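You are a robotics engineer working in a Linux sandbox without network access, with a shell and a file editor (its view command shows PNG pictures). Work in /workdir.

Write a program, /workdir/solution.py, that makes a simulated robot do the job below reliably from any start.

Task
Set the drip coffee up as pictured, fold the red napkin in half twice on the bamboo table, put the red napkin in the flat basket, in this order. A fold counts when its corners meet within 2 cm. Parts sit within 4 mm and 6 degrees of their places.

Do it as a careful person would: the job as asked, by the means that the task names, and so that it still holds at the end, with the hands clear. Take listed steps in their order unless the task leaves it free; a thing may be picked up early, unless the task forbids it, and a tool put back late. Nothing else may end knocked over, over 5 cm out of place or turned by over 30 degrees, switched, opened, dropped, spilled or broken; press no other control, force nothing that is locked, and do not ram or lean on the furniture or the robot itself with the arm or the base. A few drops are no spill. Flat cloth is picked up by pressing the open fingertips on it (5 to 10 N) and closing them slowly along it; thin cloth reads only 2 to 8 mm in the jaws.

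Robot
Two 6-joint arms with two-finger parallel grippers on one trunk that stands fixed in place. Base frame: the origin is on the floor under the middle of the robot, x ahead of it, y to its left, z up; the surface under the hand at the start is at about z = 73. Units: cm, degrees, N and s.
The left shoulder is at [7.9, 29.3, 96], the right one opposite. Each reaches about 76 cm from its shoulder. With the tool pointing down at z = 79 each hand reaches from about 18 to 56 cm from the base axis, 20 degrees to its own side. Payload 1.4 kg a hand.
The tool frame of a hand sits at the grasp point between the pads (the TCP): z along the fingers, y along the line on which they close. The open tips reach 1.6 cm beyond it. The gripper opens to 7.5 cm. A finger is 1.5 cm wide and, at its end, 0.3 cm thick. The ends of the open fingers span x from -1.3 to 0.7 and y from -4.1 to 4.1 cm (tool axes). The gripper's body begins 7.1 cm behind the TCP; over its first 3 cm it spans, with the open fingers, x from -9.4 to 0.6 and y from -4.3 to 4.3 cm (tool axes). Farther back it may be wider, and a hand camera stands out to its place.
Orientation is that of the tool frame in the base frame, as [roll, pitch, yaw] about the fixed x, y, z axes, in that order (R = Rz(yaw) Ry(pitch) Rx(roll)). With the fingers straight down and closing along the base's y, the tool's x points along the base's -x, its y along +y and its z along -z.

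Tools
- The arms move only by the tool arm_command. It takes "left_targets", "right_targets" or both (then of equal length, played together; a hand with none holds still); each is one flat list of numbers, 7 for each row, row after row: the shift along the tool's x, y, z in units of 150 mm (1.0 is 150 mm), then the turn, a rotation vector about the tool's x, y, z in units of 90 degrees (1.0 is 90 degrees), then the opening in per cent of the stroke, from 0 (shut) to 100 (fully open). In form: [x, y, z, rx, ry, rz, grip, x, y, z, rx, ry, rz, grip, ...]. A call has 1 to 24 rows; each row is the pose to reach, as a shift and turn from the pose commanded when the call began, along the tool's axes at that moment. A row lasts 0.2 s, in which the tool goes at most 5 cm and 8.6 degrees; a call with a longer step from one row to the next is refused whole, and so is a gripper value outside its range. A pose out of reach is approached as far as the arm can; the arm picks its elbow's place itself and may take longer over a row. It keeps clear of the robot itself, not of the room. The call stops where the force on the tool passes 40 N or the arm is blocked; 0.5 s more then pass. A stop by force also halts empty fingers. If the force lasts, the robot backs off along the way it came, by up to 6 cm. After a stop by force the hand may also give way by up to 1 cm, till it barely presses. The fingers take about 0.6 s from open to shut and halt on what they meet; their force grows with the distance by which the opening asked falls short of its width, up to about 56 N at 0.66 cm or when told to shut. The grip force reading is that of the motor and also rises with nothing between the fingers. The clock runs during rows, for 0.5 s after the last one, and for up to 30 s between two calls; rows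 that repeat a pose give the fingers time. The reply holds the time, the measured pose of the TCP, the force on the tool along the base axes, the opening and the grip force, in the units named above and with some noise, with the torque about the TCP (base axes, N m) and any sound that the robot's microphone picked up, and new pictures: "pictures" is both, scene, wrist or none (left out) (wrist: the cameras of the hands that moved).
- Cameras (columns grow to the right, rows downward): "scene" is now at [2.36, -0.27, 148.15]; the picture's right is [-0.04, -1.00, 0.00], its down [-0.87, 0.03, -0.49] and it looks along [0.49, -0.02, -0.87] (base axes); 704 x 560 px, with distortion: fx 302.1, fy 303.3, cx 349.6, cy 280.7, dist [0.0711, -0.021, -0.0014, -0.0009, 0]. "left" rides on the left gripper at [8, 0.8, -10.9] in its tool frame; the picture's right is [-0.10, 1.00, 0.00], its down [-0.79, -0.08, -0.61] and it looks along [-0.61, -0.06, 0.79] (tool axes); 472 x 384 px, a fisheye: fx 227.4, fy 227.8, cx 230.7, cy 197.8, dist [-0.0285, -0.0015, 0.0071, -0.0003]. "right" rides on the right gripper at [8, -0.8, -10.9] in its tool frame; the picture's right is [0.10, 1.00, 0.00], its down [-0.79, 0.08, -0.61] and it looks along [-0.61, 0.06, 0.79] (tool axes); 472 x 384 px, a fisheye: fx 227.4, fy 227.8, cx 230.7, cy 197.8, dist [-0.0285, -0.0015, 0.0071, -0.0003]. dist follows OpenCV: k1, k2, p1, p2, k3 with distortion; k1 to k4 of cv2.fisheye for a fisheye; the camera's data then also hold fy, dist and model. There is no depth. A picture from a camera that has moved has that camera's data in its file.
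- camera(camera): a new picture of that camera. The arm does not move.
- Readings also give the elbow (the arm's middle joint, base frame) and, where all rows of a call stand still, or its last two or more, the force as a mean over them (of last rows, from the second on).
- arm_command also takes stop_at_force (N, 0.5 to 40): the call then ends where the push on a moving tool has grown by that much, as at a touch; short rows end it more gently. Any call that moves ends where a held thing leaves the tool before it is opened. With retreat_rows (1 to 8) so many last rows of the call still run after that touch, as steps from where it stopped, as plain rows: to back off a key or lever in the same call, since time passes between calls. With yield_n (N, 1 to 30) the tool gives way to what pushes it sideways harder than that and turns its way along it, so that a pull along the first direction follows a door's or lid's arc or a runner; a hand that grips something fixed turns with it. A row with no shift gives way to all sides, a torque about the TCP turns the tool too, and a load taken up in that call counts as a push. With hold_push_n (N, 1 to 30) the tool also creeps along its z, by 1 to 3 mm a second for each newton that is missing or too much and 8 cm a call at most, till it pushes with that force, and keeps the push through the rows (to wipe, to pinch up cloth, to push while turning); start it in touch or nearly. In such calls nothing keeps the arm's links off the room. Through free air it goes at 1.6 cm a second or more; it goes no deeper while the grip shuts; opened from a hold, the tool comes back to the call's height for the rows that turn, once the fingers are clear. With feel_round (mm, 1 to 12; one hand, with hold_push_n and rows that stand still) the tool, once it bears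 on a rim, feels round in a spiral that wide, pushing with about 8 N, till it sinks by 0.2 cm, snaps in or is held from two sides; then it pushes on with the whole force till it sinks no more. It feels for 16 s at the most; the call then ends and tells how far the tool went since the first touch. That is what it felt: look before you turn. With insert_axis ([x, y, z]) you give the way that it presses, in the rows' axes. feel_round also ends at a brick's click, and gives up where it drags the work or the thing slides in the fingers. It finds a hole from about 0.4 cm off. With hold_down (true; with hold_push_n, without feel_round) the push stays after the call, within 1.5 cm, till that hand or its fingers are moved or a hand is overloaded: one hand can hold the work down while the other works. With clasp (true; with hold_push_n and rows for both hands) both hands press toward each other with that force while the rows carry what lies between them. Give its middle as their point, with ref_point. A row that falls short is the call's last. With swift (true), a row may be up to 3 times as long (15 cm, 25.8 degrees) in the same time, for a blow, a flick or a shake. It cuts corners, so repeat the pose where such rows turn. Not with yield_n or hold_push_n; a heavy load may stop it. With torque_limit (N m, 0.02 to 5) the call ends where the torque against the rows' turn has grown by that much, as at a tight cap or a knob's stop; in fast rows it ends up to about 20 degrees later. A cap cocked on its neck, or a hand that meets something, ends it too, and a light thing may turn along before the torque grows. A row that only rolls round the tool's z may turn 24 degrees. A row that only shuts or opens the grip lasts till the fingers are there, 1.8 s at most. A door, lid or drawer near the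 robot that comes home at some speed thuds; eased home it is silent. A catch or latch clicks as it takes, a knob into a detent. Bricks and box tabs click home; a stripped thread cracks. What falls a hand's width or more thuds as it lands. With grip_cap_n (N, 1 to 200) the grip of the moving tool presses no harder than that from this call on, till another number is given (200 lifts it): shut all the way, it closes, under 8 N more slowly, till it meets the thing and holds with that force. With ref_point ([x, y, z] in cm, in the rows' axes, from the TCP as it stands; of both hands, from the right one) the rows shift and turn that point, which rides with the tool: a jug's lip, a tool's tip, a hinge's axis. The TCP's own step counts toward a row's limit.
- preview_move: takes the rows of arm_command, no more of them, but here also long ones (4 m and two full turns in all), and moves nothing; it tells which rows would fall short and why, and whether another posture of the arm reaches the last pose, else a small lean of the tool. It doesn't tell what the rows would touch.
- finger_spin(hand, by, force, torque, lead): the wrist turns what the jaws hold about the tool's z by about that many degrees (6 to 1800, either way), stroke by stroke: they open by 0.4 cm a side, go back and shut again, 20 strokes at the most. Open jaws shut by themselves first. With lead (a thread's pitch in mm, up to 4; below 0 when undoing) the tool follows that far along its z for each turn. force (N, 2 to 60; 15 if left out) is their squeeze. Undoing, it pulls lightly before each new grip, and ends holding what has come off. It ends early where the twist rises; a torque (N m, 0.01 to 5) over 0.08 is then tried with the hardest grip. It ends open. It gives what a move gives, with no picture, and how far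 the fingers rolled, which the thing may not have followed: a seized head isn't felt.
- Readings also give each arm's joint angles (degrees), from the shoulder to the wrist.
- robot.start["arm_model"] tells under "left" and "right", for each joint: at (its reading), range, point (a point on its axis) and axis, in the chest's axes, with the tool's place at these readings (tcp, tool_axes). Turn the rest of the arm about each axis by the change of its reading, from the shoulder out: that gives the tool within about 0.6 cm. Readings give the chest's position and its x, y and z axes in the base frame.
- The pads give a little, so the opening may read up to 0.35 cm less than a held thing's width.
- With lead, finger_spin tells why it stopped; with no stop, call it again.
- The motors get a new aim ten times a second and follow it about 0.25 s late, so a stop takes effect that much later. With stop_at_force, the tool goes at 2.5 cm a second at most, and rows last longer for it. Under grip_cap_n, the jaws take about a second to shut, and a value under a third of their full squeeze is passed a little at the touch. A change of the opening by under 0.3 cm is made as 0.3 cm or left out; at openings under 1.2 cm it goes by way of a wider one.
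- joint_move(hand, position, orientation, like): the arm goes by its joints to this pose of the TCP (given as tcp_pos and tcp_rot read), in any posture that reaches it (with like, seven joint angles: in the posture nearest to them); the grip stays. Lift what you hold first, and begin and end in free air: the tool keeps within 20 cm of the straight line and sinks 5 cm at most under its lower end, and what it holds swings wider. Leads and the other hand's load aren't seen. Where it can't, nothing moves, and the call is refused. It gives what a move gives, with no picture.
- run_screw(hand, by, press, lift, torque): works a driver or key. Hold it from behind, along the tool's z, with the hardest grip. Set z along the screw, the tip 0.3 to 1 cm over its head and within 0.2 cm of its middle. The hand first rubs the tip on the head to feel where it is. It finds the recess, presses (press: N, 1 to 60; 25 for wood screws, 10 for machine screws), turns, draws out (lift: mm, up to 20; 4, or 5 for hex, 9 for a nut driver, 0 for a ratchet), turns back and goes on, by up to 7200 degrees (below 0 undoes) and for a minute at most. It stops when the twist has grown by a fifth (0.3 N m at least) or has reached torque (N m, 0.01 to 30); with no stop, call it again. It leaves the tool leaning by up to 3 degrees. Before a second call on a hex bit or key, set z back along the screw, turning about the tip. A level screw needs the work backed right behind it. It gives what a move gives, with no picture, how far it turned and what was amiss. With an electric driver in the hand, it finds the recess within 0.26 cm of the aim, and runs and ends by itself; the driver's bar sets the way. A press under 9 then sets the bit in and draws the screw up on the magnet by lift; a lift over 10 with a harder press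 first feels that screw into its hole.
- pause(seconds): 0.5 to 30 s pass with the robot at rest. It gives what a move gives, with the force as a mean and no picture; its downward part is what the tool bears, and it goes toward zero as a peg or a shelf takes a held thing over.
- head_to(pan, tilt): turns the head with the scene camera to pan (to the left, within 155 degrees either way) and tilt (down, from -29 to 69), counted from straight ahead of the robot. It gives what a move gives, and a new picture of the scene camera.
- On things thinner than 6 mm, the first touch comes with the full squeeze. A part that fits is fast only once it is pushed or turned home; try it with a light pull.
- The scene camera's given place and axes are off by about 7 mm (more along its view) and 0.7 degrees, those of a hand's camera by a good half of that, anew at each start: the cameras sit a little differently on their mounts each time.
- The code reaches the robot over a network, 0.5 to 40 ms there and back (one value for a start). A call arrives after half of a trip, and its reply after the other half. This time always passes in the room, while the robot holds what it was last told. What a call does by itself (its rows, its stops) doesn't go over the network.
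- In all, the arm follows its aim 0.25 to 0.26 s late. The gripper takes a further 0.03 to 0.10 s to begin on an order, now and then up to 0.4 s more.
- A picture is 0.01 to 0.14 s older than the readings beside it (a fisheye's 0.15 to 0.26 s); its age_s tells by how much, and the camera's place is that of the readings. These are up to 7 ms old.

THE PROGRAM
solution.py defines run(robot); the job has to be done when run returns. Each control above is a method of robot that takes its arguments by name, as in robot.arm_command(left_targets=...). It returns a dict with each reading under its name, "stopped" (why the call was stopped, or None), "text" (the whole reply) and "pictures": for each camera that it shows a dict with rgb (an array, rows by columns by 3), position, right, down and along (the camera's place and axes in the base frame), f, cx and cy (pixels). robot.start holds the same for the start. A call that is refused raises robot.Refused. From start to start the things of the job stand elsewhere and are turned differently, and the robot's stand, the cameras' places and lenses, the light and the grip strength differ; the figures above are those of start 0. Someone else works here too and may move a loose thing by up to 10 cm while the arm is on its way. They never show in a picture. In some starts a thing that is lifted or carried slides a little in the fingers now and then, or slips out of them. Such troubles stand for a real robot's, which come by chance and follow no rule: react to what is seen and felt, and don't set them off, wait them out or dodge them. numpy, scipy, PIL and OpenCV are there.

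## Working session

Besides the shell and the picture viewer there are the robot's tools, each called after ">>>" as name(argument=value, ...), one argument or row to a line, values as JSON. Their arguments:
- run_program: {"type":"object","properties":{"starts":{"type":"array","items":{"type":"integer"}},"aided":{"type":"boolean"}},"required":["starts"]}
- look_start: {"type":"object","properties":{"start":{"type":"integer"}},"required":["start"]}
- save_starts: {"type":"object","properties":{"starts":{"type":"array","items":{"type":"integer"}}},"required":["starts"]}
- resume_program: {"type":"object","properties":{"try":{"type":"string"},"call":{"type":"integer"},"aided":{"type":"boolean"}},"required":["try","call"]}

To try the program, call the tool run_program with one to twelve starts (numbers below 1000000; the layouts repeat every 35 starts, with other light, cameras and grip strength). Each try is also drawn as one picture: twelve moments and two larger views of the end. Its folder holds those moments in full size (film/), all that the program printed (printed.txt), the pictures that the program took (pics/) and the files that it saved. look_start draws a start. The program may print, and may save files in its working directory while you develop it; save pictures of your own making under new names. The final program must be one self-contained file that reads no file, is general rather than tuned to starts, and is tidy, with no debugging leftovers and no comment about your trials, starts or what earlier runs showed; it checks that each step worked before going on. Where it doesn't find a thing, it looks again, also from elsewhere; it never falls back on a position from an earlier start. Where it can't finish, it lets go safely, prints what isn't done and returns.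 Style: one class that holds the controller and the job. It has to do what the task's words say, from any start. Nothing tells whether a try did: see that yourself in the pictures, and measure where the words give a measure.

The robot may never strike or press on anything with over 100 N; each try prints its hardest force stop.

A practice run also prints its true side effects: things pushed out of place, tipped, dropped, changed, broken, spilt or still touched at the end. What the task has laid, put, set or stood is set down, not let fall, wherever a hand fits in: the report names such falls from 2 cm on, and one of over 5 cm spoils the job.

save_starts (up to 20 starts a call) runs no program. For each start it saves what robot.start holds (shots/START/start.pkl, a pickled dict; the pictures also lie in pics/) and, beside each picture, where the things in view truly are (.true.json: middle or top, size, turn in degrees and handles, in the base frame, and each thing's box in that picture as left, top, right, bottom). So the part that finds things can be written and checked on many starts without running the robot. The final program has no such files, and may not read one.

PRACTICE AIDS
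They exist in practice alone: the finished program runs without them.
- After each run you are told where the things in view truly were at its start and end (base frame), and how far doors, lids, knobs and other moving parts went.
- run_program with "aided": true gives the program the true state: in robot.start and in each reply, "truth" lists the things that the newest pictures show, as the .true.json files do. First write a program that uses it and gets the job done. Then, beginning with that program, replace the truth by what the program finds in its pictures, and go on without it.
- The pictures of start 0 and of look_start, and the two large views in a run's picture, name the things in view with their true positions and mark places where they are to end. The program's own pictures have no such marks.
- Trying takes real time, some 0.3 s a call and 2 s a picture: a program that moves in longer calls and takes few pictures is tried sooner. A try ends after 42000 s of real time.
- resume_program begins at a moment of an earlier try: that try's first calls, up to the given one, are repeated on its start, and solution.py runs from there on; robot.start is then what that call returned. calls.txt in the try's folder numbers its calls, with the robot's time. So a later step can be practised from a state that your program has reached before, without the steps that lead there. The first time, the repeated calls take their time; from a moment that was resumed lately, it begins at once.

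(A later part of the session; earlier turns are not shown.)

```bash
cd /workdir; cat src/70_napkin.py
```

```text
    # ------------------------------------------------------------ the napkin

    def find_napkin(self):
        """Looks the table over and finds the napkin; returns its length along its yaw and its width."""
        self.survey()
        picture, eye = self.pictures['scene'], self.eye('scene')
        spots = cloth_spots(picture, eye)
        if len(spots) * PITCH ** 2 < 100:
            raise RuntimeError('not found: napkin')
        self.corners, frame = cloth_corners(spots, self.yaw)
        self.cloth, self.yaw = spots[::7], heading(frame[:2, 0])
        self.edge = self.edge or table_edge(picture, eye, frame[1, 3])
        return np.ptp(carry(invert(frame), spots)[:, :2], axis=0)

    def fit_open_napkin(self):
        for quarter in range(4):
            yaw = heading(self.corners[2:].sum(0) - self.corners[:2].sum(0)) + 90 * quarter
            self.put('napkin', flat_frame(self.cloth.mean(0), yaw), [0.5, 0.5, 0.02, 0.1, 0.1, 2])
            if self.see('scene', 'napkin'):
                self.corners = np.roll(carry(self.pose('napkin'), CORNERS), quarter, 0)
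                return
        del self.anchor['napkin']

    def spot_corner(self, hand, frame, side, within):
        """The shift that puts a frame on a corner in a hand's last picture, or None; cloth lies toward x and side."""
        picture, eye = self.pictures[hand], self.eye(hand)
        spots = carry(invert(frame), cloth_spots(picture, eye))[:, :2] * [1, side]
        spots = spots[(abs(spots - 1.5) < within + 2).all(1)]
        if len(spots) < 40:
            return None
        corner = spots[np.argmin(spots.sum(1))]
        for axis in (0, 1):
            along = spots[abs(spots[:, 1 - axis] - corner[1 - axis] - 1.3) < 0.7]
            corner[axis] = np.quantile(along[:, axis], 0.02) if len(along) else corner[axis]
        found = frame @ shift(corner[0], side * corner[1])
        around = carry(invert(eye) @ found, [[x, side * y, 0] for x, y in itertools.product((-0.9, 0, 1), repeat=2)])
        if abs(corner).max() < within and sample(picture['clear'], project(picture, around)).min() > 0.9:
            return (found - frame)[:3, 3]
        return None

    def spot_side(self, hand, frame, _, within):
        """Does the same for the middle of a side of the folded napkin."""
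        x, y, _ = carry(invert(frame), cloth_spots(self.pictures[hand], self.eye(hand))).T
        if np.sum((x < 8) & (abs(y) < 2.5)) * PITCH ** 2 < 10:
            return None
        middle = np.array([np.quantile(x[abs(y) < 2.5], 0.01), np.quantile(y[x < 8], [0.01, 0.99]).mean()])
        return frame[:3, :2] @ middle if abs(middle).max() < within else None

    def gauge(self, hand, frame, within):
        """Learns a hand's height from how large the check looks beside a corner; tells whether it lies flat there."""
        def miss(x):
            eye = self.eye(hand, x)
            ways = rays @ eye[:3, :3].T
            spots = eye[:3, 3] + ways * (patch[2, 3] - eye[2, 3]) / ways[:, 2:]
            return (norm(spots[:2] - spots[2:], axis=1) / 2 - CHECK) / 0.04

        step = self.spot_corner(hand, frame, SIDE[hand], within)
        if step is None:
            return False
        patch = shift(*step) @ frame @ shift(2.7, 3.7 * SIDE[hand], 0.15)
        steps = check_steps(self.pictures[hand], self.eye(hand), patch)
        if steps is not None:
            rays = carry(invert(self.eye(hand)) @ patch, np.column_stack([[*steps, *-steps], np.zeros(4)]))
            self.learn(miss, hand)
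        return steps is not None

    def track(self, frames, doubts, side, hem=True):
        """Corrects the hands' frames on their corners; a corner not yet seen moves with the other."""
        spot = self.spot_corner if hem else self.spot_side
        steps = {hand: spot(hand, frames[hand], side * SIDE[hand], doubt) for hand, doubt in doubts.items()}
        for (hand, step), other in zip(steps.items(), reversed(steps.values())):
            if step is not None:
                frames[hand], doubts[hand] = shift(*step) @ frames[hand], max(doubts[hand] / 2, 1.5)
            elif other is not None and doubts[hand] > 3:
                frames[hand] = shift(*other) @ frames[hand]
            else:
                doubts[hand] = min(1.5 * doubts[hand], 6)

    def lead(self, *aims, level=(), upright=10, onward=(0, 0, 0), **options):
        """Moves the hands' fingertips through spots, each hand tilted so that it has room there and a step onward."""
        ways = {hand: [] for hand in aims[0]}
        for aim in aims:
            tools, tilts = ease(aim, self.poses(), self.tilts, level, self.tools(), 0, upright, onward)
            self.tilts.update(tilts)
            for hand, way in ways.items():
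                way.append(self.reading_for(hand, tools[hand]))
        if not self.glide(ways, **options):
            for hand in ways:
                self.settle(hand)
            self.glide({hand: way[-1:] for hand, way in ways.items()}, **options)
            if self.reading['stopped'] or max(norm((tools[hand] - self.tool(hand))[:3, 3]) for hand in ways) > 3:
                raise RuntimeError('the arms did not get to where they were sent')
        return tools

    def press(self, ways, share, force):
        """Presses open fingers down and rolls each hand until both bear, the one toward its way the more by a share."""
        rolls, steps = dict.fromkeys(ways, 0.0), dict.fromkeys(ways, 1.2)
        for tries in range(8):
            rows = {}
            for hand, roll in rolls.items():
                tips = shift(*carry(self.aim[hand], TIPS)) @ turn(2, heading(ways[hand]))
                rolled = tips @ turn(1, roll) @ invert(tips) @ self.aim[hand]
                rows[hand] = [(rolled, self.gap[hand])] * (5 if tries else 10)
            self.play(rows, hold_push_n=force)
            for hand, before in rolls.items():
                miss = share - self.lever(hand, ways[hand]) / (self.gap[hand] / 2)
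                steps[hand] = max(steps[hand] * (0.6 if miss * before < 0 else 1), 0.3)
                rolls[hand] = np.sign(miss) * steps[hand] * (miss < -0.5 or miss > 0.5 and steps[hand] > 0.3)
            if not any(rolls.values()):
                break
        for hand in (hand for hand, roll in rolls.items() if share and not roll):
            self.learn(lambda x: self.on_table(hand, ways[hand], x), hand)

    def on_table(self, hand, way, x):
        """The misfit of a pressed hand whose finger toward way stands on the cloth, and the other on the table."""
        tool = self.tool(hand, x)
        roll = np.degrees(tool[2, 1]) * np.sign(tool[:3, 1] @ way)
        return np.array([(carry(tool, TIPS)[2] - TABLE - 0.05) / 0.25, (roll - 1.3) / 1.0])

    def lever(self, hand, way):
        """How far toward way from the middle of the fingertips the table bears on them."""
        push = np.array(self.reading[hand + '_force'])
        moment = 100 * np.array(self.reading[hand + '_moment']) - np.cross(self.tool(hand)[:3, :3] @ TIPS, push)
        return moment @ np.cross(way, [0, 0, 1]) / max(push[2], 3)

    def holds_cloth(self, hand):
        return self.gap[hand] == 0 and 0.07 < self.reading[hand + '_finger_gap'] < 2.0 and not self.load(hand)

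    def pinch(self, frames, facings, insets, layers, deep, upright=10, retries=2):
        """Gathers cloth between the fingers and lifts it a little. Returns how far along y the hands hold it.

        Each hand has a frame on a hem, with x into the cloth, and pinches at an inset along its y. The inner finger
        stands deep on the cloth while the outer one sweeps up the hem from the table.
        """
        def aim(hand):
            return carry(frames[hand], [deep - wide / 2, insets[hand], 0]), heading(ways[hand]) + 90 * facings[hand]

        def over(hand, z):
            (spot, yaw), (swing, lean, _) = aim(hand), self.tilts[hand]
            spot = spot + carry(turn(2, yaw + swing), [-z * np.tan(np.radians(lean)) - 0.012 * lean, 0, z])
            return tips_pose(spot, yaw + swing, lean, -(1 + 0.8 * layers) * facings[hand])

        def tilt(guesses):
            aims = {hand: aim(hand) for hand in frames}
            self.tilts.update(ease(aims, self.poses(), guesses, frames, self.tools(), wide, upright)[1])

        def closing(hand, start, gap):
            pose, gap = gathering(self.aim[hand], ways[hand], start, gap, lower, follow)
            creep = (layers == 2) * (0.42 + 1.68 * np.tan(np.radians(self.tilts[hand][1]))) * (start - gap) / wide
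            return shift(*carry(turn(2, aim(hand)[1]), [-creep, 0, 0])) @ pose, gap

        (wide, share, lower, follow), height = PINCHES[layers], 0.5 * layers - 0.3
        ways, doubts = {hand: frame[:3, 0] for hand, frame in frames.items()}, dict.fromkeys(frames, min(3 + layers, 5))
        tilt(None)
        for hand in frames:
            self.travel(hand, over(hand, 9), gap=wide, look=True)
        for z in (height + 4, height + 1):
            self.track(frames, doubts, 1, layers < 4)
            tilt(self.tilts)
            self.glide({hand: [self.reading_for(hand, over(hand, z))] for hand in frames}, speed=2.0, look=True)
        self.anchor.pop('napkin', None)
        self.track(frames, doubts, 1, layers < 4)
        if max(doubts.values()) >= 6:
            raise RuntimeError("the napkin's hem is not where it was")
        for hand, _ in itertools.product(frames, range(2)):
            if norm((over(hand, height + 0.7) - self.tool(hand))[:2, 3]) > 0.2:
                self.nudge(hand, over(hand, height + 0.7))
        held = {hand: insets[hand] + carry(self.tool(hand) - over(hand, height + 0.7), TIPS) @ frame[:3, 1]
                for hand, frame in frames.items()}
        self.press(ways, share, PINCH_FORCE)
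        for _ in range(4):
            starts = {hand: self.reading[hand + '_finger_gap'] for hand in frames}
            steps = [*np.linspace(1, 0, int(max(starts.values()) / 0.35) + 2)[1:], 0, 0]
            rows = {hand: [closing(hand, start, start * step) for step in steps] for hand, start in starts.items()}
            if self.play(rows, look=True, hold_push_n=PINCH_FORCE):
                break
        self.rise(frames, 3, 0)
        empty = {hand: frame for hand, frame in frames.items() if not self.holds_cloth(hand)}
        if empty and not retries:
            raise RuntimeError('the fingers did not catch the napkin')
        return held | self.pinch(empty, facings, insets, layers, deep, upright, retries - 1) if empty else held

    def near_corners(self):
        """A frame in the middle of the near side with x along the napkin, and like frames on that side's ends."""
        yaw = heading(self.corners[2:].sum(0) - self.corners[:2].sum(0))
        ends = {hand: flat_frame(corner, yaw) for hand, corner in zip(SIDE, self.corners)}
        return flat_frame(self.corners[:2].mean(0), yaw), ends

    def align(self, tools):
        for (hand, goal), _ in itertools.product(tools.items(), range(2)):
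            if abs(goal - self.tool(hand))[:3, 3].max() > 0.25:
                self.nudge(hand, goal)

    def strain(self):
        """How much closer the hands should be: more than the taut hem between them holds them back."""
        way = turn(2, heading(carry(self.tool('left') - self.tool('right'), TIPS)))[:3, 0]
        pull = sum(side * way @ (self.read(hand) - self.aim[hand])[:3, 3] for hand, side in SIDE.items())
        return pull + 0.5 if pull > 0.35 else 0

    def open_toward(self, moves, gap):
        """Opens the fingers while each hand makes a small move."""
        shares = [*np.linspace(0, 1, int(5 + max(map(norm, moves.values()))))[1:], 1]
        rows = {hand: [(shift(*move * share) @ self.aim[hand], gap * share) for share in shares]
                for hand, move in moves.items()}
        if not self.play(rows, look=True):
            self.play({hand: [(self.aim[hand], gap)] * 3 for hand in moves}, look=True)

    def rise(self, hands, height, gap=None, back=0.0):
        """Lifts hands, and draws them back along their lean by a share of the height."""
        ways = {hand: [shift(*self.aim[hand][:2, 2] * -back * height, height) @ self.aim[hand]] for hand in hands}
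        self.glide(ways, gap=gap, speed=1.5, look=True)
        for hand in hands:
            self.settle(hand)

    def retire(self, hands, height, leaving=None):
        """Takes hands up off the cloth, and then those that are leaving toward their own sides."""
        self.rise(hands, height, back=0.5)
        aims = {}
        for hand in leaving or hands:
            spot, yaw = carry(self.tool(hand), TIPS), heading(-self.tool(hand)[:2, 0])
            aims[hand] = np.array([0.55 * spot[0] + 16, spot[1] - 17 * SIDE[hand], TABLE + 17]), 0.6 * yaw
        self.lead(aims)

    def touch(self, aims, onward, gap=0.0, roll=0.0):
        """Presses fingertips on the cloth at spots, the hands leaning as little as lets them move onward."""
        ends = {hand: (spot + onward, yaw) for hand, (spot, yaw) in aims.items()}
        self.tilts.update(ease(ends, self.poses(), None, aims, self.tools(), 3, 4)[1])
        for z in (6, 2.2):
            poses = {}
            for hand, (spot, yaw) in aims.items():
                swing, lean, _ = self.tilts[hand]
                above = spot + carry(turn(2, yaw + swing), [-z * np.tan(np.radians(lean)), 0, z])
                poses[hand] = tips_pose(above, yaw + swing, lean, roll)
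            self.glide({hand: [self.reading_for(hand, poses[hand])] for hand in aims}, gap=gap, speed=2.0, look=z < 3)
        self.align(poses)
        self.play({hand: [(self.aim[hand], gap)] * 10 for hand in aims}, look=True, hold_push_n=SLIDE_FORCE)

    def smooth(self, corner, facing, lift):
        """Strokes a creased hem flat toward a corner, a frame with x into the cloth.

        One finger of the left hand holds the cloth down while the other, higher by lift, opens over the hem.
        """
        way, start, end = corner[:3, 0], 1.3, 7.4
        aim = carry(corner, [end - 0.5 - start / 2, 1.6 * facing, 0]), heading(way) + 90 * facing
        self.touch({'left': aim}, -3 * way, start, facing * np.degrees(lift / (start + 0.3)))
        gaps = np.minimum(np.arange(start + 0.4, end + 0.8, 0.4), end)
        rows = [gathering(self.aim['left'], way, start, gap, -lift, 0.55) for gap in gaps]
        self.play({'left': rows}, look=True, hold_push_n=SLIDE_FORCE)

    def draw_back(self, facings, width, room):
        """Slides the napkin under shut fingers from the table's edge and the trunk, until its near hem has room."""
        start = self.near_corners()[0]
        way = start[:3, 0] * (max(self.edge + room, 27) - self.corners[:2, 0].min())
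        if way[0] > 1.5:
            self.anchor.pop('napkin', None)
            for hand, pose in ease(line_aims(start, 11, 12, width + 4, facings), self.poses())[0].items():
                self.travel(hand, pose, gap=0)
            self.touch(line_aims(start, 13, 0, width, facings), way)
            self.glide({hand: [shift(*way) @ self.aim[hand]] for hand in facings}, speed=0.8, hold_push_n=SLIDE_FORCE)
            self.rise(facings, 8)
            self.corners += way

    def first_fold(self):
        """Lifts the napkin by its near corners, lays its lower half down and the upper half back on it."""
        def aims(frame, x, z):
            return line_aims(frame, x, z, width, facings)

        def over(x, z):
            """The hands over the lower corners, short of them by the cloth that their fingers have gathered."""
            short = {'left': (3.7 + 0.07 * max(self.tilts['left'][1] - 29, 0), -0.25), 'right': (2.5, 0.85)}
            return {hand: (carry(ends[hand], [x + along, held[hand] + aside, z]), heading(site[:2, 0]) + 90)
                    for hand, (along, aside) in short.items()}

        self.fit_open_napkin()
        self.draw_back({'left': -0.5, 'right': 0.5}, 22, 3.5)
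        facings, site = {'left': 1, 'right': 1}, strip_site(self.poses(), self.edge, self.corners[:, 1].max())
        start, frames = self.near_corners()
        lean = ease(line_aims(site, 4, 3, 27.5, facings), self.poses(), None, SIDE)[1]['left'][1]
        held = self.pinch(frames, facings, {'left': -1.4, 'right': 1.2}, 1, 3.5, np.clip(lean - 5, 10, 24))
        width, hang = norm(self.corners[0] - self.corners[1]) + held['left'] - held['right'], SQUARE - 2.6
        self.lead(aims(start, 4, 6), aims(start, 7, 17), aims(start, 9, hang + 2), speed=2.0, look=True)
        swing = (blend(start @ shift(9), site @ shift(-2), share) for share in (0.25, 0.5, 0.75, 1))
        self.lead(*(aims(frame, 0, hang + 2) for frame in swing), speed=2.0, look=True)
        for tries in range(3):
            if tries:
                self.lead(aims(site, 10, hang - 10), aims(site, -2, hang + 2), speed=2.0)
            self.lead(*(aims(site, x, hang - down) for x, down in ((3.5, 3), (10, 10), (17, 17))), speed=1.5, look=True)
            ends = {hand: site @ shift(y=-SIDE[hand] * SQUARE / 2) for hand in SIDE}
            doubts, flat = dict.fromkeys(SIDE, 6), False
            for x, z in ((8, 6.5), (3, 3.2)):
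                self.track(ends, doubts, 1)
                self.lead(over(x, z), level=SIDE if z < 5 else (), speed=1.5, look=True)
                doubts['left'] = max(doubts['left'], 4)
                flat |= self.gauge('left', ends['left'], doubts['left'])
            if flat:
                break
        self.track(ends, doubts, 1)
        self.lead(over(0, 2), level=SIDE, speed=1.5, look=True)
        self.track(ends, doubts, 1)
        ends = {hand: end @ shift(y=SIDE[hand] * self.strain() / 2) for hand, end in ends.items()}
        self.align(self.lead(over(0, 2), level=SIDE, speed=1.0))
        self.open_toward(dict.fromkeys(SIDE, -0.9 * site[:3, 0]), 3)
        self.retire(SIDE, 6, ['right'])
        self.park('right')
        self.yaw = heading(site[:2, 1])
        self.flatten({'left': ends['right'] @ turn(2, 90)})

    def flatten(self, frames):
        """Strokes along the crease that a pinch has left at the strip's near open corner."""
        doubts = {'left': 4}
        for z in (9, 5):
            aims = {'left': (carry(frames['left'], [3, -1.5, z]), heading(frames['left'][:2, 0]) - 90)}
            self.travel('left', ease(aims, self.poses(), None, SIDE, self.tools())[0]['left'], gap=5, look=True)
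            self.track(frames, doubts, 1)
        self.smooth(frames['left'], -1, 0.45)
        self.rise(['left'], 7)

    def take_open_corner(self):
        """Pinches the strip's two loose layers, and tells where it holds them.

        A first pinch only creases them alike. It is repeated for as long as the jaws feel too much or too little.
        """
        depths = 3.5, 3.0, 2.7, 3.2, 2.9
        for tries, deep in enumerate(depths, 1):
            self.draw_back({'left': -0.5}, 0, 4.4)
            frames = {'left': self.near_corners()[1]['left']}
            held = self.pinch(frames, {'left': -1}, {'left': -1.0}, 2, deep, 8)
            gap, force = self.reading['left_finger_gap'], self.reading['left_finger_force']
            if tries == len(depths) or tries > 1 and 0.26 - 0.002 * force < gap < 0.5:
                return held
            self.open_toward({'left': -0.9 * frames['left'][:3, 0]}, 3)
            self.rise(['left'], 6)
            self.flatten(frames)
            self.find_napkin()

    def shortfall(self, corner, length):
        """How much nearer than length the fold lies to a corner in the left hand's last picture."""
        x, y, _ = carry(invert(corner), cloth_spots(self.pictures['left'], self.eye('left'))).T
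        beside = x[(y > 1.5) & (y < 4)]
        return length - np.quantile(beside, 0.996) if len(beside) > 300 else 0

    def second_fold(self):
        """Lifts the strip's near end over to its far end, and lays it again where the fold is not in the middle."""
        def over(x, z, hands=SIDE):
            return {hand: (carry(ends[hand], [short - x, wide * (hand == 'right') - held[hand] + 0.1, z]),
                           heading(way) + 90 * facings[hand]) for hand in hands}

        def follow():
            """Keeps track of the far corner, which the upper half may drag along; tells how far it has gone ahead."""
            before, doubts['left'] = ends['left'], max(doubts['left'], 2.5)
            self.track(ends, doubts, -1)
            ends['right'] = ends['left']
            return way @ (ends['left'] - before)[:3, 3]

        facings, held = {'left': -1, 'right': 1}, self.take_open_corner()
        start, frames = self.near_corners()
        way = start[:3, 0]
        self.go('left', tips_pose([*carry(self.tool('left'), TIPS)[:2], TABLE + 1.3], heading(way) - 90, 44), speed=2.0)
        held |= self.pinch({'right': frames['right']}, facings, {'right': 1.2}, 2, 3.5, 20)
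        back = max(self.corners[2:, 0].mean() - max(47, self.edge + 18), 0)
        ends, doubts = dict.fromkeys(SIDE, flat_frame(self.corners[3] - back * way, heading(way) + 180)), {'left': 7}
        short, wide, style = 3.1, 13.5, dict(level=['left'], upright=4, onward=1.5 * way, speed=1.5, look=True)
        self.lead(over(short - 24.8, 6), speed=1.5, look=True)
        wide -= self.strain()
        self.lead(over(short - 20.8, 10), over(short - 14.3, 11), **style)
        follow()
        descent = LANDING
        for spare in reversed(range(3)):
            beyond = 0
            for x, z, length, weight in descent:
                wide -= self.strain()
                self.lead(over(x, z), **style)
                dragged = follow() > 0.7
                beyond += weight and weight * self.shortfall(ends['left'], length)
            if not spare or not dragged and (spare < 2 or abs(beyond) < 0.5):
                break
            short += np.clip(beyond, -1.0, 1.5) if spare == 2 else 0
            descent = LANDING[1 if dragged or beyond > 0 else 2:]
        wide -= self.strain()
        self.align(self.lead(over(0, 1.6, ['right']), **style))
        self.open_toward({'right': 1.5 * way}, 3)
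        self.retire(['right'], 7)
        self.align(self.lead(over(0, 1.1, ['left']), **{**style, 'upright': 6}))
        self.open_toward({'left': 1.2 * way + [0, 0, 0.3]}, 3.5)
        for onward in (0, 1):
            self.rise(['left'], 6)
            self.smooth(ends['left'] @ shift(-onward), 1, 0.2)
        self.retire(['left'], 7)

    def fold(self):
        """Folds the napkin until its outline is that of four layers."""
        for _ in range(3):
            length, width = self.find_napkin()
            if max(length, width) < 21:
                return
            if length < 26 or 21 < width < 26:
                break
            (self.first_fold if width > 21 else self.second_fold)()
        raise RuntimeError('the napkin does not lie fit for folding')

    def swivel(self, start, end):
        """Slides and turns the folded napkin from one frame to another under the left hand's open fingertips."""
        def way(yaw, z=0.0):
            return [tips_pose(carry(frame, [0, 0, z]), heading(frame[:2, 0]) + yaw, 3) for frame in frames]

        def effort(yaw):
            return sum(norm(strains('left', pose, 7, poses)) + abs(joints('left', pose)[5]) / 100 for pose in way(yaw))

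        poses, frames = self.poses(), [blend(start, end, share) for share in np.linspace(0, 1, 5)]
        yaw = min(range(-180, 180, 10), key=effort)
        self.travel('left', way(yaw, 7)[0], gap=7, look=True)
        self.go('left', way(yaw, 2.5)[0], speed=2.0)
        for before, *steps in (frames[:3], frames[2:]):
            self.press({'left': self.tool('left')[:3, 1] * [1, 1, 0]}, 0, SLIDE_FORCE)
            tools = (step @ invert(before) @ self.tool('left') for step in steps)
            self.go('left', *tools, speed=1.3, look=True, hold_push_n=SLIDE_FORCE)
        self.retire(['left'], 7)
        self.yaw += 0.8 * untwist(invert(start) @ end)[5]

    def lane(self):
        """How far ahead the folded napkin passes between the table's edge and the server."""
        nearest = carry(self.pose('server'), [[x, y, 0] for x in (-6.4, 6.4) for y in (-4.7, 4.7)])[:, 0].min()
        return max(min(self.pose('basket')[0, 3], nearest - 12.5, 45), self.edge + 10)

    def line_up(self):
        """Brings the folded napkin into its lane, within the right hand's reach and with its last fold ahead."""
        x = self.lane()
        end = flat_frame([x, max(30 - np.sqrt(49 ** 2 - (x - 6) ** 2), -5)], 95)
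        for _ in range(3):
            start = flat_frame(self.cloth.mean(0), self.yaw)
            if norm((end - start)[:3, 3]) < 5 and abs(untwist(invert(start) @ end)[5]) < 25:
                return
            self.swivel(start, end)
            self.find_napkin()

    def draw_into_basket(self):
        """Draws the folded napkin by the middle of its last fold over the table and the basket's rim."""
        def trail(frame, x, z):
            return {'right': (carry(frame, [x, 0, z]), heading(frame[:2, 0]) + 90)}

        spine = self.near_corners()[0]
        self.pinch({'right': spine}, {'right': -1}, {'right': 0.5}, 4, 2.0)
        start, basket = flat_frame(carry(self.tool('right'), TIPS), heading(spine[:2, 0]) + 180), self.pose('basket')
        end = flat_frame(basket[:3, 3], (heading(basket[:2, 0]) + 45) % 90 - 135)
        gate = flat_frame([self.lane(), min(end[1, 3] + 19, start[1, 3] - 3)], -90)
        across = carry(invert(end), gate[:3, 3])[1]
        rim = flat_frame(carry(end, [-10, 0.3 * across, 0]), heading(end[:2, 0]) - 1.5 * across)
        end = end @ shift(y=-0.1 * across)
        self.lead(trail(start, 2, 3.5), trail(gate, 0, 3.5), trail(rim, 0, 6), speed=1.2, look=True)
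        self.lead(trail(end, -2, 6), trail(end, 6.3, 3.5), speed=1.2, look=True)
        self.align(self.lead(trail(end, 6.2, 2), level=['right'], speed=1.0, look=True))
        self.open_toward({'right': 0.6 * end[:3, 0]}, 3.2)
        self.rise(['right'], 8)
        self.yaw = heading(end[:2, 0]) + 180

    def share_in_basket(self):
        self.find_napkin()
        return np.mean(abs(carry(invert(self.pose('basket')), self.cloth)[:, :2]).max(1) < 11)

    def stow(self):
        if self.share_in_basket() < 0.1:
            self.line_up()
            self.draw_into_basket()
        if self.share_in_basket() < 0.9:
            raise RuntimeError('the napkin does not lie in the basket')
```

```bash
cd /workdir; cat src/50_class.py src/60_coffee.py src/80_run.py
```

```text
# ---------------------------------------------------------------- the controller and the job

# The filter's blocks of six numbers, each with its mean and standard deviation at the start. A joint's
# error is an offset, a sag under its load, a lag behind its last motion, and a play that any move renews.
ARM_ERRORS = {'offset': ([0] * 6, [1.5, 1.5, 1.5, 2, 2, 3]),
              'sag': ([0, 0.03, 0.1, 0.8, 0.8, 0], [0, 0.12, 0.25, 0.7, 0.7, 0.2]),
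              'lag': ([0.12, 0.03, 0.03, 0, 0.05, 0.05], [0.06, 0.05, 0.06, 0.06, 0.07, 0.05]),
              'play': ([0] * 6, [0.07, 0.08, 0.1, 0.2, 0.25, 0.15]),
              'mount': ([0] * 6, [0.25, 0.25, 0.45, 0.4, 0.4, 0.4])}
BLOCKS = {'scene': ([0] * 6, [0.7, 0.7, 1.0, 0.7, 0.7, 0.7]), 'glance': ([0] * 6, [0.08] * 6),
          **{(hand, kind): prior for hand in SIDE for kind, prior in ARM_ERRORS.items()},
          **{name: ([0] * 6, [0] * 6) for name in (*RINGS, 'napkin')}}
SLOT = {key: slice(6 * i, 6 * i + 6) for i, key in enumerate(BLOCKS)}
# The share of a thing's edges that a picture has to show for it to count as seen.
SEEN = {'server': 0.47, 'phin': 0.5, 'lid': 0.55, 'tea': 0.5, 'press': 0.5, 'pot': 0.45, 'tumbler': 0.4,
        'basket': 0.45, 'napkin': 0.55}
# The score that a search's find has to reach.
FOUND = {'server': 0.5, 'phin': 0.35, 'lid': 0.45, 'tea': 0.18, 'press': 0.38, 'pot': 0.25, 'tumbler': 0.24,
         'basket': 0.38}


class Job:
    """A step that can't be done raises RuntimeError; the job then lets go, looks again and tries anew."""

    def __init__(self, robot):
        self.robot, self.reading = robot, robot.start
        self.x = np.concatenate([mean for mean, _ in BLOCKS.values()]).astype(float)
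        self.spread = np.diag(np.concatenate([sigma for _, sigma in BLOCKS.values()]) ** 2)
        self.anchor, self.holder, self.fixtures, self.missed = {}, {}, {'table': shift(z=TABLE)}, set(FOUND)
        self.aim = {hand: self.read(hand) for hand in SIDE}
        self.gap = {hand: self.reading[hand + '_finger_gap'] for hand in SIDE}
        self.q = {hand: joints(hand, self.read(hand)) for hand in SIDE}
        self.loads = {hand: joint_loads(hand, self.q[hand]) for hand in SIDE}
        self.sense = {hand: np.zeros(6) for hand in SIDE}
        self.mount = {hand: invert(self.read(hand)) @ camera_pose(robot.start['pictures'][hand]) for hand in SIDE}
        self.pictures, self.placed, self.adrift, self.tilts = {}, [], set(), {}
        self.cloth = self.corners = self.edge = self.origin = None
        self.yaw = 0.0

    # ------------------------------------------------------------ the belief

    def read(self, hand):
        roll, pitch, yaw = self.reading[hand + '_tcp_rot']
        return shift(*self.reading[hand + '_tcp_pos']) @ turn(2, yaw) @ turn(1, pitch) @ turn(0, roll)

    def joint_errors(self, hand, x, loads):
        offset, sag, lag, play = (x[SLOT[hand, kind]] for kind in ('offset', 'sag', 'lag', 'play'))
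        return offset + sag * loads - lag * self.sense[hand] + play

    def tool(self, hand, x=None):
        """Where the hand truly is."""
        x = self.x if x is None else x
        return links(hand, self.q[hand] + self.joint_errors(hand, x, self.loads[hand]))[-1]

    def tools(self):
        return {hand: self.tool(hand) for hand in SIDE}

    def reading_for(self, hand, pose):
        """What the hand reads when it truly is at pose."""
        q = joints(hand, pose)
        q -= self.joint_errors(hand, self.x, joint_loads(hand, q))
        return links(hand, np.clip(q, JOINT_LOW + 1, JOINT_HIGH - 1))[-1]

    def eye(self, camera, x=None):
        x = self.x if x is None else x
        if camera == 'scene':
            return self.pictures['scene']['pose'] @ twist(x[SLOT['scene']] + x[SLOT['glance']])
        return self.tool(camera, x) @ self.mount[camera] @ twist(x[SLOT[camera, 'mount']])

    def pose(self, name, x=None):
        x = self.x if x is None else x
        local = self.anchor[name] @ twist(x[SLOT[name]])
        return self.tool(self.holder[name], x) @ local if self.holder.get(name) else local

    def poses(self):
        return {**self.fixtures, **{name: self.pose(name) for name in self.anchor}}

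    def columns(self, *owners):
        """The filter's entries that belong to these things, hands or cameras."""
        owners += ('glance',) * ('scene' in owners) + tuple(self.holder.get(owner) for owner in owners)
        return [i for key, slot in SLOT.items() if (key if isinstance(key, str) else key[0]) in owners
                for i in range(slot.start, slot.stop)]

    def learn(self, miss, *owners):
        """Updates the filter with the knowledge that miss(x) is a standard normal error."""
        prior = self.x
        for _ in range(3):
            value, slope = derive(miss, self.x, self.columns(*owners))
            gain = np.linalg.solve(slope @ self.spread @ slope.T + np.eye(len(value)), slope @ self.spread).T
            before, self.x = self.x, prior - gain @ (value - slope @ (self.x - prior))
            if abs(self.x - before).max() < 0.3:
                break
        rest = np.eye(len(prior)) - gain @ slope
        self.spread = rest @ self.spread @ rest.T + gain @ gain.T

    def forget(self, key, kept, sigma):
        """Keeps only a share of what is known of a block, and adds new doubt."""
        slot, kept = SLOT[key], np.broadcast_to(kept, 6)
        self.x[slot] *= kept
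        self.spread[slot] *= kept[:, None]
        self.spread[:, slot] *= kept
        self.spread[slot, slot] += np.diag(np.square(sigma))

    def put(self, name, pose, sigma):
        self.anchor[name], self.holder[name] = pose, None
        self.forget(name, 0, sigma)

    def loosen(self, name, slide, angle):
        """Allows for a thing's having moved: over its support, or between the pads."""
        if self.holder[name]:
            lever = invert(self.anchor[name]) @ shift(*PAD)
            slope = derive(lambda v: untwist(lever @ twist(v) @ invert(lever)), np.zeros(6), range(6))[1]
            slope *= [slide, 0.005, slide, angle / 10, angle, angle / 10]
            self.spread[SLOT[name], SLOT[name]] += slope @ slope.T
        elif self.pose(name)[2, 3] > TABLE + 0.6:
            self.forget(name, 1, [slide / 2, slide / 2, slide / 2, angle, angle, 0])
        else:
            self.forget(name, 1, [slide, slide, 0, 0, 0, angle])

    def hand_over(self, name, holder):
        """Lets a thing ride with a hand from now on, or with none."""
        def local(x):
            return (invert(self.tool(holder, x)) if holder else np.eye(4)) @ self.pose(name, x)

        anchor, change = local(self.x), np.eye(len(self.x))
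        change[SLOT[name]] = derive(lambda x: untwist(invert(anchor) @ local(x)), self.x, self.columns(name, holder))[1]
        self.spread = change @ self.spread @ change.T
        self.x[SLOT[name]] = 0
        self.anchor[name], self.holder[name] = anchor, holder

    def note(self, reply):
        self.reading = reply
        for hand in SIDE:
            q = joints(hand, self.read(hand))
            moved, self.q[hand] = q - self.q[hand], q
            if abs(moved).max() > 0.12:
                self.loads[hand] = joint_loads(hand, q)
                self.sense[hand] = np.clip(self.sense[hand] + moved / 0.2, -1, 1)
                kept = np.exp(-abs(moved) / 1.0 - 0.1)
                self.forget((hand, 'play'), kept, np.sqrt(1 - kept ** 2) * ARM_ERRORS['play'][1])
                self.forget((hand, 'offset'), 1, np.full(6, 0.015 * np.sqrt(abs(moved).max())))
                for name in (name for name, holder in self.holder.items() if holder == hand):
                    self.loosen(name, 0.02 + 0.003 * abs(moved).max(), 0.2 + 0.03 * abs(moved).max())

    # ------------------------------------------------------------ looking

    def develop(self, camera, picture):
        picture = self.pictures[camera] = dict(picture, planes=colour_planes(picture['rgb']))
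        if camera == 'scene':
            picture.update(pose=camera_pose(picture), clear=np.ones(picture['planes'].shape[:2], np.float32))
            self.forget('glance', 0, BLOCKS['glance'][1])
        else:
            tool = invert(self.eye(camera)) @ self.tool(camera)
            picture['clear'] = hand_mask(picture, tool, self.reading[camera + '_finger_gap'])
        picture['tint'] = table_tint(picture)
        return picture

    def register(self, picture, relative, edges_at, enough, *owners):
        """Fits edges whose pose in the camera's frame is relative(x), and learns from them if enough are found."""
        guess = relative(self.x)
        slope = derive(lambda x: untwist(invert(guess) @ relative(x)), self.x, self.columns(*owners))[1]
        spread = slope @ self.spread @ slope.T
        pose, share, evidence = fit_edges(picture, guess, spread, edges_at)
        if enough - 0.15 < share < enough + 0.15:
            freer = fit_edges(picture, guess, 5 * spread, edges_at)
            if freer[1] > share + 0.25:
                pose, share, evidence = freer
        if share >= enough:
            self.learn(lambda x: evidence[0] @ untwist(invert(pose) @ relative(x)) - evidence[1], *owners)
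        return share >= enough

    def see_fingers(self, hand, picture):
        """Learns from the fingers' outline how the camera sits on the hand."""
        picture = dict(picture, planes=colour_planes(picture['rgb']), clear=np.ones(picture['rgb'].shape[:2], 'f4'))
        edges = finger_edges(self.reading[hand + '_finger_gap'])
        return self.register(picture, lambda x: invert(self.mount[hand] @ twist(x[SLOT[hand, 'mount']])),
                             lambda _: edges, 0.6, hand)

    def see(self, camera, name):
        """Looks for a thing in a camera's last picture: True if seen, False if it isn't there, None if unsure."""
        picture, eye, poses = self.pictures[camera], self.eye(camera), self.poses()

        def edges_at(pose):
            edges = unhidden_edges(name, {**poses, name: eye @ pose}, eye[:3, 3])
            if len(edges) == 0:
                return edges
            return edges[sample(picture['clear'], project(picture, carry(pose, edges[:, :3]))) > 0.9]

        def relative(x):
            return invert(self.eye(camera, x)) @ self.pose(name, x)

        guess = relative(self.x)
        shown, whole = len(edges_at(guess)), len(thing_edges(name, invert(guess)[:3, 3]))
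        if shown < max(10, 0.3 * whole):
            return None
        if self.register(picture, relative, edges_at, SEEN[name], camera, name):
            return True
        if name in self.placed or self.sunk(name) or shown < 0.6 * whole and not self.holder[name]:
            return None
        spread = self.spread.copy()
        self.loosen(name, 0.8, 6)
        if self.register(picture, relative, edges_at, SEEN[name] + 0.1, camera, name):
            return True
        self.spread = spread
        return False

    def observe(self, camera, picture):
        """Updates the belief from a picture."""
        self.develop(camera, picture)
        for name in SEEN:
            seen = self.see(camera, name) if name in self.anchor else None
            if seen is not None:
                self.missed = self.missed - {name} if seen else self.missed | {name}

    def search(self, camera, strictness=1.0):
        """Searches the table in a camera's last picture for the missed things; tells whether all are found."""
        for name in FOUND:
            if name not in self.missed or self.holder.get(name):
                continue
            others = {other: self.pose(other) for other in self.anchor.keys() - self.missed - set(self.placed)}
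            for score, pose in find_on_table(self.pictures[camera], self.eye(camera), name):
                middle = np.append(carry(pose, [0, 0, 0.6]), 1.0)
                if score > FOUND[name] * strictness and middle[0] > (self.edge or 0) - 3 and all(
                        distance(middle, *other) > 0 for other in others.items() if other[0] in FOUND):
                    self.put(name, pose, [1, 1, 0.02, 0.1, 0.1, 3])
                    if self.see(camera, name) or strictness == 1:
                        self.missed.discard(name)
                        break
            for part in self.placed if name == 'server' else []:
                self.put(part, seat(part, self.poses()), [0.5, 0.5, 0.1, 1.5, 1.5, 0])
        return not self.missed & {name for name in FOUND if not self.holder.get(name)}

    def survey(self):
        """Parks the hands and finds what is not where it was: with the scene camera, then with a hand's."""
        for pan, tilt, aside in ((-6, 58, 0), (-14, 62, 5), (4, 54, 8)):
            for hand in sorted(SIDE, key=lambda hand: self.read(hand)[0, 3]):
                self.park(hand, aside)
            self.note(self.robot.head_to(pan=pan, tilt=tilt))
            self.observe('scene', self.reading['pictures']['scene'])
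            if self.search('scene'):
                return
        for x, y in [] if self.load('right') else itertools.product((28, 42), (-35, -18, 0)):
            self.travel('right', tool_pose([x, y, 96], heading(outward('right', [x, y]))), look=True)
            if self.search('right', 0.7):
                return
        raise RuntimeError('not found: ' + ', '.join(sorted(self.missed)))

    # ------------------------------------------------------------ moving

    def play(self, rows, look=False, **options):
        """Sends rows of (commanded pose, opening in cm) for one or both hands; tells whether all of them ran."""
        count = len(next(iter(rows.values())))
        for first in range(0, count, 24):
            targets = {}
            for hand, line in rows.items():
                back = invert(self.aim[hand])
                targets[hand + '_targets'] = [
                    float(value) for pose, gap in line[first:first + 24]
                    for value in (*untwist(back @ pose) / np.repeat([15, 90], 3), np.clip(100 * gap / STROKE, 0, 100))]
            last = first + 24 >= count
            self.note(self.robot.arm_command(pictures='wrist' if look and last else 'none', **targets, **options))
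            cut = self.reading['stopped'] or 'out of reach' in self.reading['text']
            for hand, line in rows.items():
                self.aim[hand], self.gap[hand] = line[first:first + 24][-1]
                if cut or 'hold_push_n' in options:
                    self.aim[hand] = self.read(hand)
                    self.adrift.add(hand)
            for name, holder in self.holder.items():
                if holder and self.gap[holder] == 0 and not self.holds(holder, GRIPS[name][0]):
                    self.hand_over(name, None)
                    self.put(name, shift(*self.pose(name)[:2, 3], TABLE), [2, 2, 0.02, 0.1, 0.1, 3])
                    self.missed.add(name)
                    raise RuntimeError(f'the {name} slipped out of the fingers')
            if cut:
                return False
        for hand in rows if look else []:
< truncated lines 279-289 >
...ing[hand + '_joint angles']))
                self.adrift.discard(hand)

    def glide(self, ways, gap=None, speed=3.0, look=False, rest=0, **options):
        """Moves hands together through commanded poses, easing into and out of each."""
        rows = {hand: [] for hand in ways}
        for leg in range(len(next(iter(ways.values())))):
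            ends = {hand: ([self.aim[hand]] + way)[leg:leg + 2] for hand, way in ways.items()}
            if all(abs(a - b).max() < 1e-3 for a, b in ends.values()):
                continue
            cruise = max(steps_between(a, b, speed, 2.7 * speed) for a, b in ends.values())
            pace = np.minimum(1, (np.minimum(np.arange(cruise + 2), np.arange(cruise + 2)[::-1]) + 1) / 3)
            pace = pace if cruise > 1 else np.ones(1)
            for hand, (a, b) in ends.items():
                rows[hand] += [blend(a, b, share) for share in np.cumsum(pace) / pace.sum()]
        for hand, line in rows.items():
            line += [ways[hand][-1]] * max(rest, 2 * look, len(line) == 0)
        return self.play({hand: [(pose, self.gap[hand] if gap is None else gap) for pose in line]
                          for hand, line in rows.items()}, look, **options)

    def go(self, hand, *poses, **options):
        """Moves a hand through true poses."""
        return self.glide({hand: [self.reading_for(hand, pose) for pose in poses]}, **options)

    def nudge(self, hand, pose, wiggle=0.0, **options):
        """Corrects a hand by what it lacks of a true pose nearby, so that friction is made up for.

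        The command never lies more than a light push under the hand. A wiggle circles round it on the way.
        """
        wanted = self.reading_for(hand, pose)
        lead = untwist(invert(wanted) @ self.aim[hand] @ invert(self.tool(hand)) @ pose)
        lead *= np.repeat([min(1, 1.0 / (norm(lead[:3]) + 1e-9)), min(1, 1.0 / (norm(lead[3:]) + 1e-9))], 3)
        aim = wanted @ twist(lead)
        aim[2, 3] = max(aim[2, 3], self.read(hand)[2, 3] - 1.1)
        if wiggle:
            phases = np.linspace(0, np.pi, 22)
            way = [shift(*wiggle * np.sin(a) ** 0.5 * turn(2, np.degrees(6 * a))[:2, 0]) @ aim for a in phases[:-1]]
            return self.play({hand: [(pose, self.gap[hand]) for pose in way + [aim] * 3]}, **options)
        return self.glide({hand: [aim]}, **{'speed': 0.7, **options})

    def load(self, hand):
        for name, holder in self.holder.items():
            if holder == hand:
                return name, invert(self.tool(hand)) @ self.pose(name)
        return None

    def travel(self, hand, goal, spared=(), **options):
        """Takes a hand to a true pose, over whatever stands between."""
        gap = max(self.reading[hand + '_finger_gap'], options.get('gap') or 0)
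        way, _ = plan_route(hand, self.tools(), goal, gap, self.poses(), spared, self.load(hand))
        if hand in self.adrift or options.get('gap', STROKE) < gap - 0.1:
            self.go(hand, way.pop(0))
            self.settle(hand)
        if not self.go(hand, *way, **options):
            raise RuntimeError('the arm did not get to where it was sent')

    def park(self, hand, aside=0):
        """Takes a hand out of the scene camera's way; what it holds stays upright."""
        goal = tool_pose([22 - aside / 2, -(41 + aside) * SIDE[hand], 100], -20 * SIDE[hand])
        if self.load(hand):
            lean = np.degrees(np.arccos(-self.tool(hand)[2, 2]))
            goal = tool_pose([28, -(50 + aside) * SIDE[hand], 93], -40 * SIDE[hand], lean)
        if norm((self.tool(hand) - goal)[:3, 3]) > 3.5:
            self.travel(hand, goal)

    def fingers(self, hand, gap, rows=3, **options):
        line = [(self.aim[hand], value) for value in np.linspace(self.reading[hand + '_finger_gap'], gap, rows + 1)[1:]]
        return self.play({hand: line + line[-1:] * 2}, **options)

    # ------------------------------------------------------------ the coffee

    def off_seat(self, name, aside=(0, 0, 0)):
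        """A part's distance from its place, or from a spot aside of it, level and in height, and its tilt."""
        miss = invert(shift(*aside) @ seat(name, self.poses())) @ self.pose(name)
        return norm(miss[:2, 3]), miss[2, 3], np.degrees(np.arccos(min(miss[2, 2], 1)))

    def sunk(self, name):
        """Whether the press has dipped into the cup, where little of it shows."""
        if name != 'press' or 'phin' not in self.anchor:
            return False
        level, height, _ = self.off_seat(name)
        return level < 1.5 and height < STACKING[name][2] + 0.8

    def between_pads(self, hand, name, x):
        held = invert(self.tool(hand, x)) @ self.pose(name, x)
        return np.array([carry(held, [0, 0, GRIPS[name][1] + 1])[1] / 0.06, held[1, 2] / np.radians(0.7)])

    def holds(self, hand, width):
        return abs(self.reading[hand + '_finger_gap'] - width) < 0.7

    def withdraw(self, hand, rise, **options):
        """Draws a hand back from a thing: upward, and along the fingers where they lean."""
        start = self.tool(hand)
        back = -start[:3, 2] * [1, 1, 0]
        self.go(hand, shift(*(back * rise * 0.7)) @ shift(z=rise) @ start, speed=1.5, **options)

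    def sighted(self, name, hand):
        """Whether a thing is where it should be; if the hand's last picture missed it, it looks from higher up."""
        if name in self.missed:
            self.go(hand, shift(z=6) @ self.tool(hand), speed=2.0, look=True)
        return name not in self.missed

    def grasp(self, name, hand, grip, width, above):
        """Comes down on a thing and closes the fingers on it; grip gives the hand's pose from the thing's."""
        def goal(rise=0.0):
            return shift(z=rise) @ grip(self.pose(name))

        self.park('left' if hand == 'right' else 'right')
        planned = self.pose(name)[:3, 3]
        self.travel(hand, goal(above), gap=opening(width), look=True)
        if not self.sighted(name, hand) or norm(self.pose(name)[:3, 3] - planned) > 1.5:
            raise RuntimeError(f'the {name} has been moved')
        self.go(hand, goal(above), goal(0.3), speed=1.5, look=True)
        for _ in range(5):
            if (abs(goal() - self.tool(hand))[:3, 3] < [0.2, 0.2, 0.3]).all():
                break
            self.nudge(hand, goal(), look=True)
        if norm((goal() - self.tool(hand))[:3, 3]) > 0.7:
            raise RuntimeError(f'the {name} is not between the fingers')
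        self.fingers(hand, width + 0.5, 2, grip_cap_n=GRIP_FORCE)
        self.fingers(hand, 0, 1, grip_cap_n=GRIP_FORCE)
        if not self.holds(hand, width):
            raise RuntimeError(f'the fingers missed the {name}')

    def take(self, name, hand, lean, yaw):
        """Grips a part and lifts it a little."""
        width, height = GRIPS[name]
        self.grasp(name, hand, lambda pose: grip_pose(name, pose[:3, 3], yaw, lean), width, HEIGHTS[name] - height + 3)
        self.origin = self.pose(name)[:3, 3], yaw
        self.forget(name, 1, [0.15, 0.15, 0.03, 1.5, 1.5, 0])
        self.learn(lambda x: self.between_pads(hand, name, x), hand, name)
        self.hand_over(name, hand)
        self.go(hand, shift(z=2) @ self.tool(hand), speed=1.0, look=True)

    def holding_at(self, hand, foot, yaw):
        """The hand's pose that has the held part at foot, as upright as the arm's reach allows."""
        back = invert(self.load(hand)[1])
        back = turn(2, 90 - heading(back[:2, 1])) @ back
        poses = [shift(*foot) @ turn(2, yaw) @ turn(1, -tilt) @ back for tilt in range(9)]
        return max(poses, key=lambda pose: min(leeway(hand, pose), 2))

    def let_go(self, name, hand, rest):
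        """Opens the fingers on a part that should come to rest at the given pose, and looks at it."""
        self.fingers(hand, GRIPS[name][0] + 0.5, 3)
        self.put(name, rest, [0.12, 0.12, 0.1, 1.5, 1.5, 0])
        self.missed.discard(name)
        self.fingers(hand, min(GRIPS[name][0] + 1.3, STROKE), 2, look=True)
        self.withdraw(hand, HEIGHTS[name] - GRIPS[name][1] + 2, look=True)

    def set_down(self, name, hand, yaw):
        """Brings the held part over its place, lowers it in and lets go.

        The hand's camera tells least how far away the part is, so further tries aim a little nearer and farther.
        """
        depth, aside = STACKING[name][2], np.zeros(3)

        def over(rise):
            return self.holding_at(hand, seat(name, self.poses())[:3, 3] + aside + [0, 0, rise], yaw)

        def step(rise, wiggle=0.0):
            for support in supports(name):
                self.loosen(support, 0.02 + wiggle / 5, 0.15)
            self.nudge(hand, over(rise), wiggle, look=True)
            return self.off_seat(name, aside)[:2]

        self.travel(hand, over(depth + 2), supports(name), speed=2.0, look=True)
        if 'server' in self.missed:
            self.survey()
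            self.travel(hand, over(depth + 2), supports(name), speed=2.0, look=True)
        for attempt, farther in enumerate((0, -0.2, 0.2, 0, -0.4, 0.4)):
            aside = farther * turn(2, yaw)[:3, 0]
            level, height, _ = self.off_seat(name, aside)
            for _ in range(7):
                if level < 0.1 and depth + 0.15 < height < depth + 1.0:
                    break
                level, height = step(max(depth + 0.6, height - 0.7))
            stalls = 0
            while height > (0.5 if name == 'press' else 0.15) and stalls < (1 if height < 0.3 else 3):
                before = height
                level, height = step(max(height - 0.9, -0.2), (0.2 + 0.04 * attempt) * stalls)
                stalls += height > before - 0.12
            if height < max(0.35, depth / 4):
                break
            self.go(hand, shift(z=max(depth + 1 - height, 0.8)) @ self.tool(hand), speed=0.7, look=True)
        else:
            raise RuntimeError(f'the {name} does not go into its place')
        self.let_go(name, hand, seat(name, self.poses()))

    def stand(self, name, hand, foot, yaw):
        """Stands a held part on a free spot."""
        self.travel(hand, self.holding_at(hand, foot + [0, 0, 1.5], yaw), speed=2.0, look=True)
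        for _ in range(5):
            if self.pose(name)[2, 3] > foot[2] + 0.15:
                self.nudge(hand, self.holding_at(hand, foot, yaw), look=True)
        self.let_go(name, hand, shift(*self.pose(name)[:2, 3], foot[2]))

    def set_aside(self, name):
        foot, hand, lean, yaw_up, yaw_down = plan_aside(name, self.poses(), self.cloth, self.edge)
        self.take(name, hand, lean, yaw_up)
        self.stand(name, hand, foot, yaw_down)

    def slide_server(self, way, hand, width, grip):
        """Grips a ring of the empty server and slides it over the table."""
        self.grasp('server', hand, lambda pose: pose @ grip, width, 4)
        self.put('server', way[-1], [0.8, 0.8, 0.02, 0.1, 0.1, 5])
        self.go(hand, *(pose @ grip for pose in way[1:]), speed=0.7)
        self.fingers(hand, opening(width))
        self.withdraw(hand, 4, look=True)
        self.survey()

    def make_room(self):
        """Brings the empty server's rings within easy reach; the part nearest to it may have to give way."""
        for _ in range(3):
            poses = self.poses()
            merit = seating_merit(poses)
            slide = plan_slide(poses, self.cloth, merit + 0.6 if merit > 0 else 2) if merit < 3.3 else None
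            if slide:
                self.slide_server(*slide)
            elif merit > 0:
                return
            else:
                self.set_aside(min(STACKING, key=lambda name: norm((poses[name] - poses['server'])[:3, 3])))
        if seating_merit(self.poses()) < 0:
            raise RuntimeError('the server is out of reach')

    def place(self, name):
        def plan():
            return plan_part(name, self.poses(), seat(name, self.poses())[:3, 3])

        merit, hand, lean, yaw_up, yaw_down = plan()
        if merit < 0:
            self.set_aside(name)
            merit, hand, lean, yaw_up, yaw_down = plan()
        if merit < 0:
            raise RuntimeError(f'there is no room to handle the {name}')
        self.take(name, hand, lean, yaw_up)
        self.set_down(name, hand, yaw_down)
        if not self.sighted(name, hand) or (np.abs(self.off_seat(name)) > [0.4, 0.4, 5]).any():
            raise RuntimeError(f'the {name} does not sit in its place')
        self.placed.append(name)

    # ------------------------------------------------------------ the whole job

    def release(self):
        """Sets down what the hands hold, and lets go."""
        pinching = [hand for hand in SIDE if self.holds_cloth(hand)]
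        if pinching:
            for hand in pinching:
                self.settle(hand)
            drop = min(clearance([self.tool(hand)], 0, self.poses()) for hand in pinching) - 2
            self.glide({hand: [shift(z=-max(drop, 0)) @ self.aim[hand]] for hand in pinching}, speed=1.5)
        for hand in SIDE:
            if self.load(hand):
                name = self.load(hand)[0]
                self.go(hand, shift(z=STACKING[name][2] + 1.5) @ self.tool(hand), speed=1.0)
                self.stand(name, hand, *self.origin)
            elif self.gap[hand] == 0:
                self.fingers(hand, min(self.reading[hand + '_finger_gap'] + 2, STROKE))
                self.withdraw(hand, 3)

    def attempt(self, step, *arguments):
        """Does a step of the job; after a trouble it lets go, looks and tries again. Tells whether it is done."""
        for tries in range(4):
            try:
                if tries:
                    self.release()
                    for hand in SIDE:
                        self.forget((hand, 'offset'), 1, np.full(6, 0.5))
                    self.survey()
                step(*arguments)
                return True
            except (RuntimeError, self.robot.Refused) as trouble:
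                print(trouble)
        return False

    def begin(self):
        self.find_napkin()
        self.fixtures['card'] = shift(*self.pose('server')[:3, 3]) @ CARD

    def finish(self):
        self.release()
        for hand in sorted(SIDE, key=lambda hand: self.read(hand)[0, 3]):
            self.park(hand)

    def run(self):
        for hand in SIDE:
            self.see_fingers(hand, self.robot.start['pictures'][hand])
        steps = [('finding the things', self.begin), ('making room', self.make_room),
                 *((f'setting up the {name}', self.place, name) for name in STACKING),
                 ('folding the napkin', self.fold), ('putting the napkin in the basket', self.stow)]
        while steps and self.attempt(*steps[0][1:]):
            del steps[0]
        for _ in range(2):
            with contextlib.suppress(RuntimeError, self.robot.Refused):
                self.finish()
        print('Not done: ' + ', '.join(words for words, *_ in steps) if steps else 'Done.')


def run(robot):
    Job(robot).run()
```

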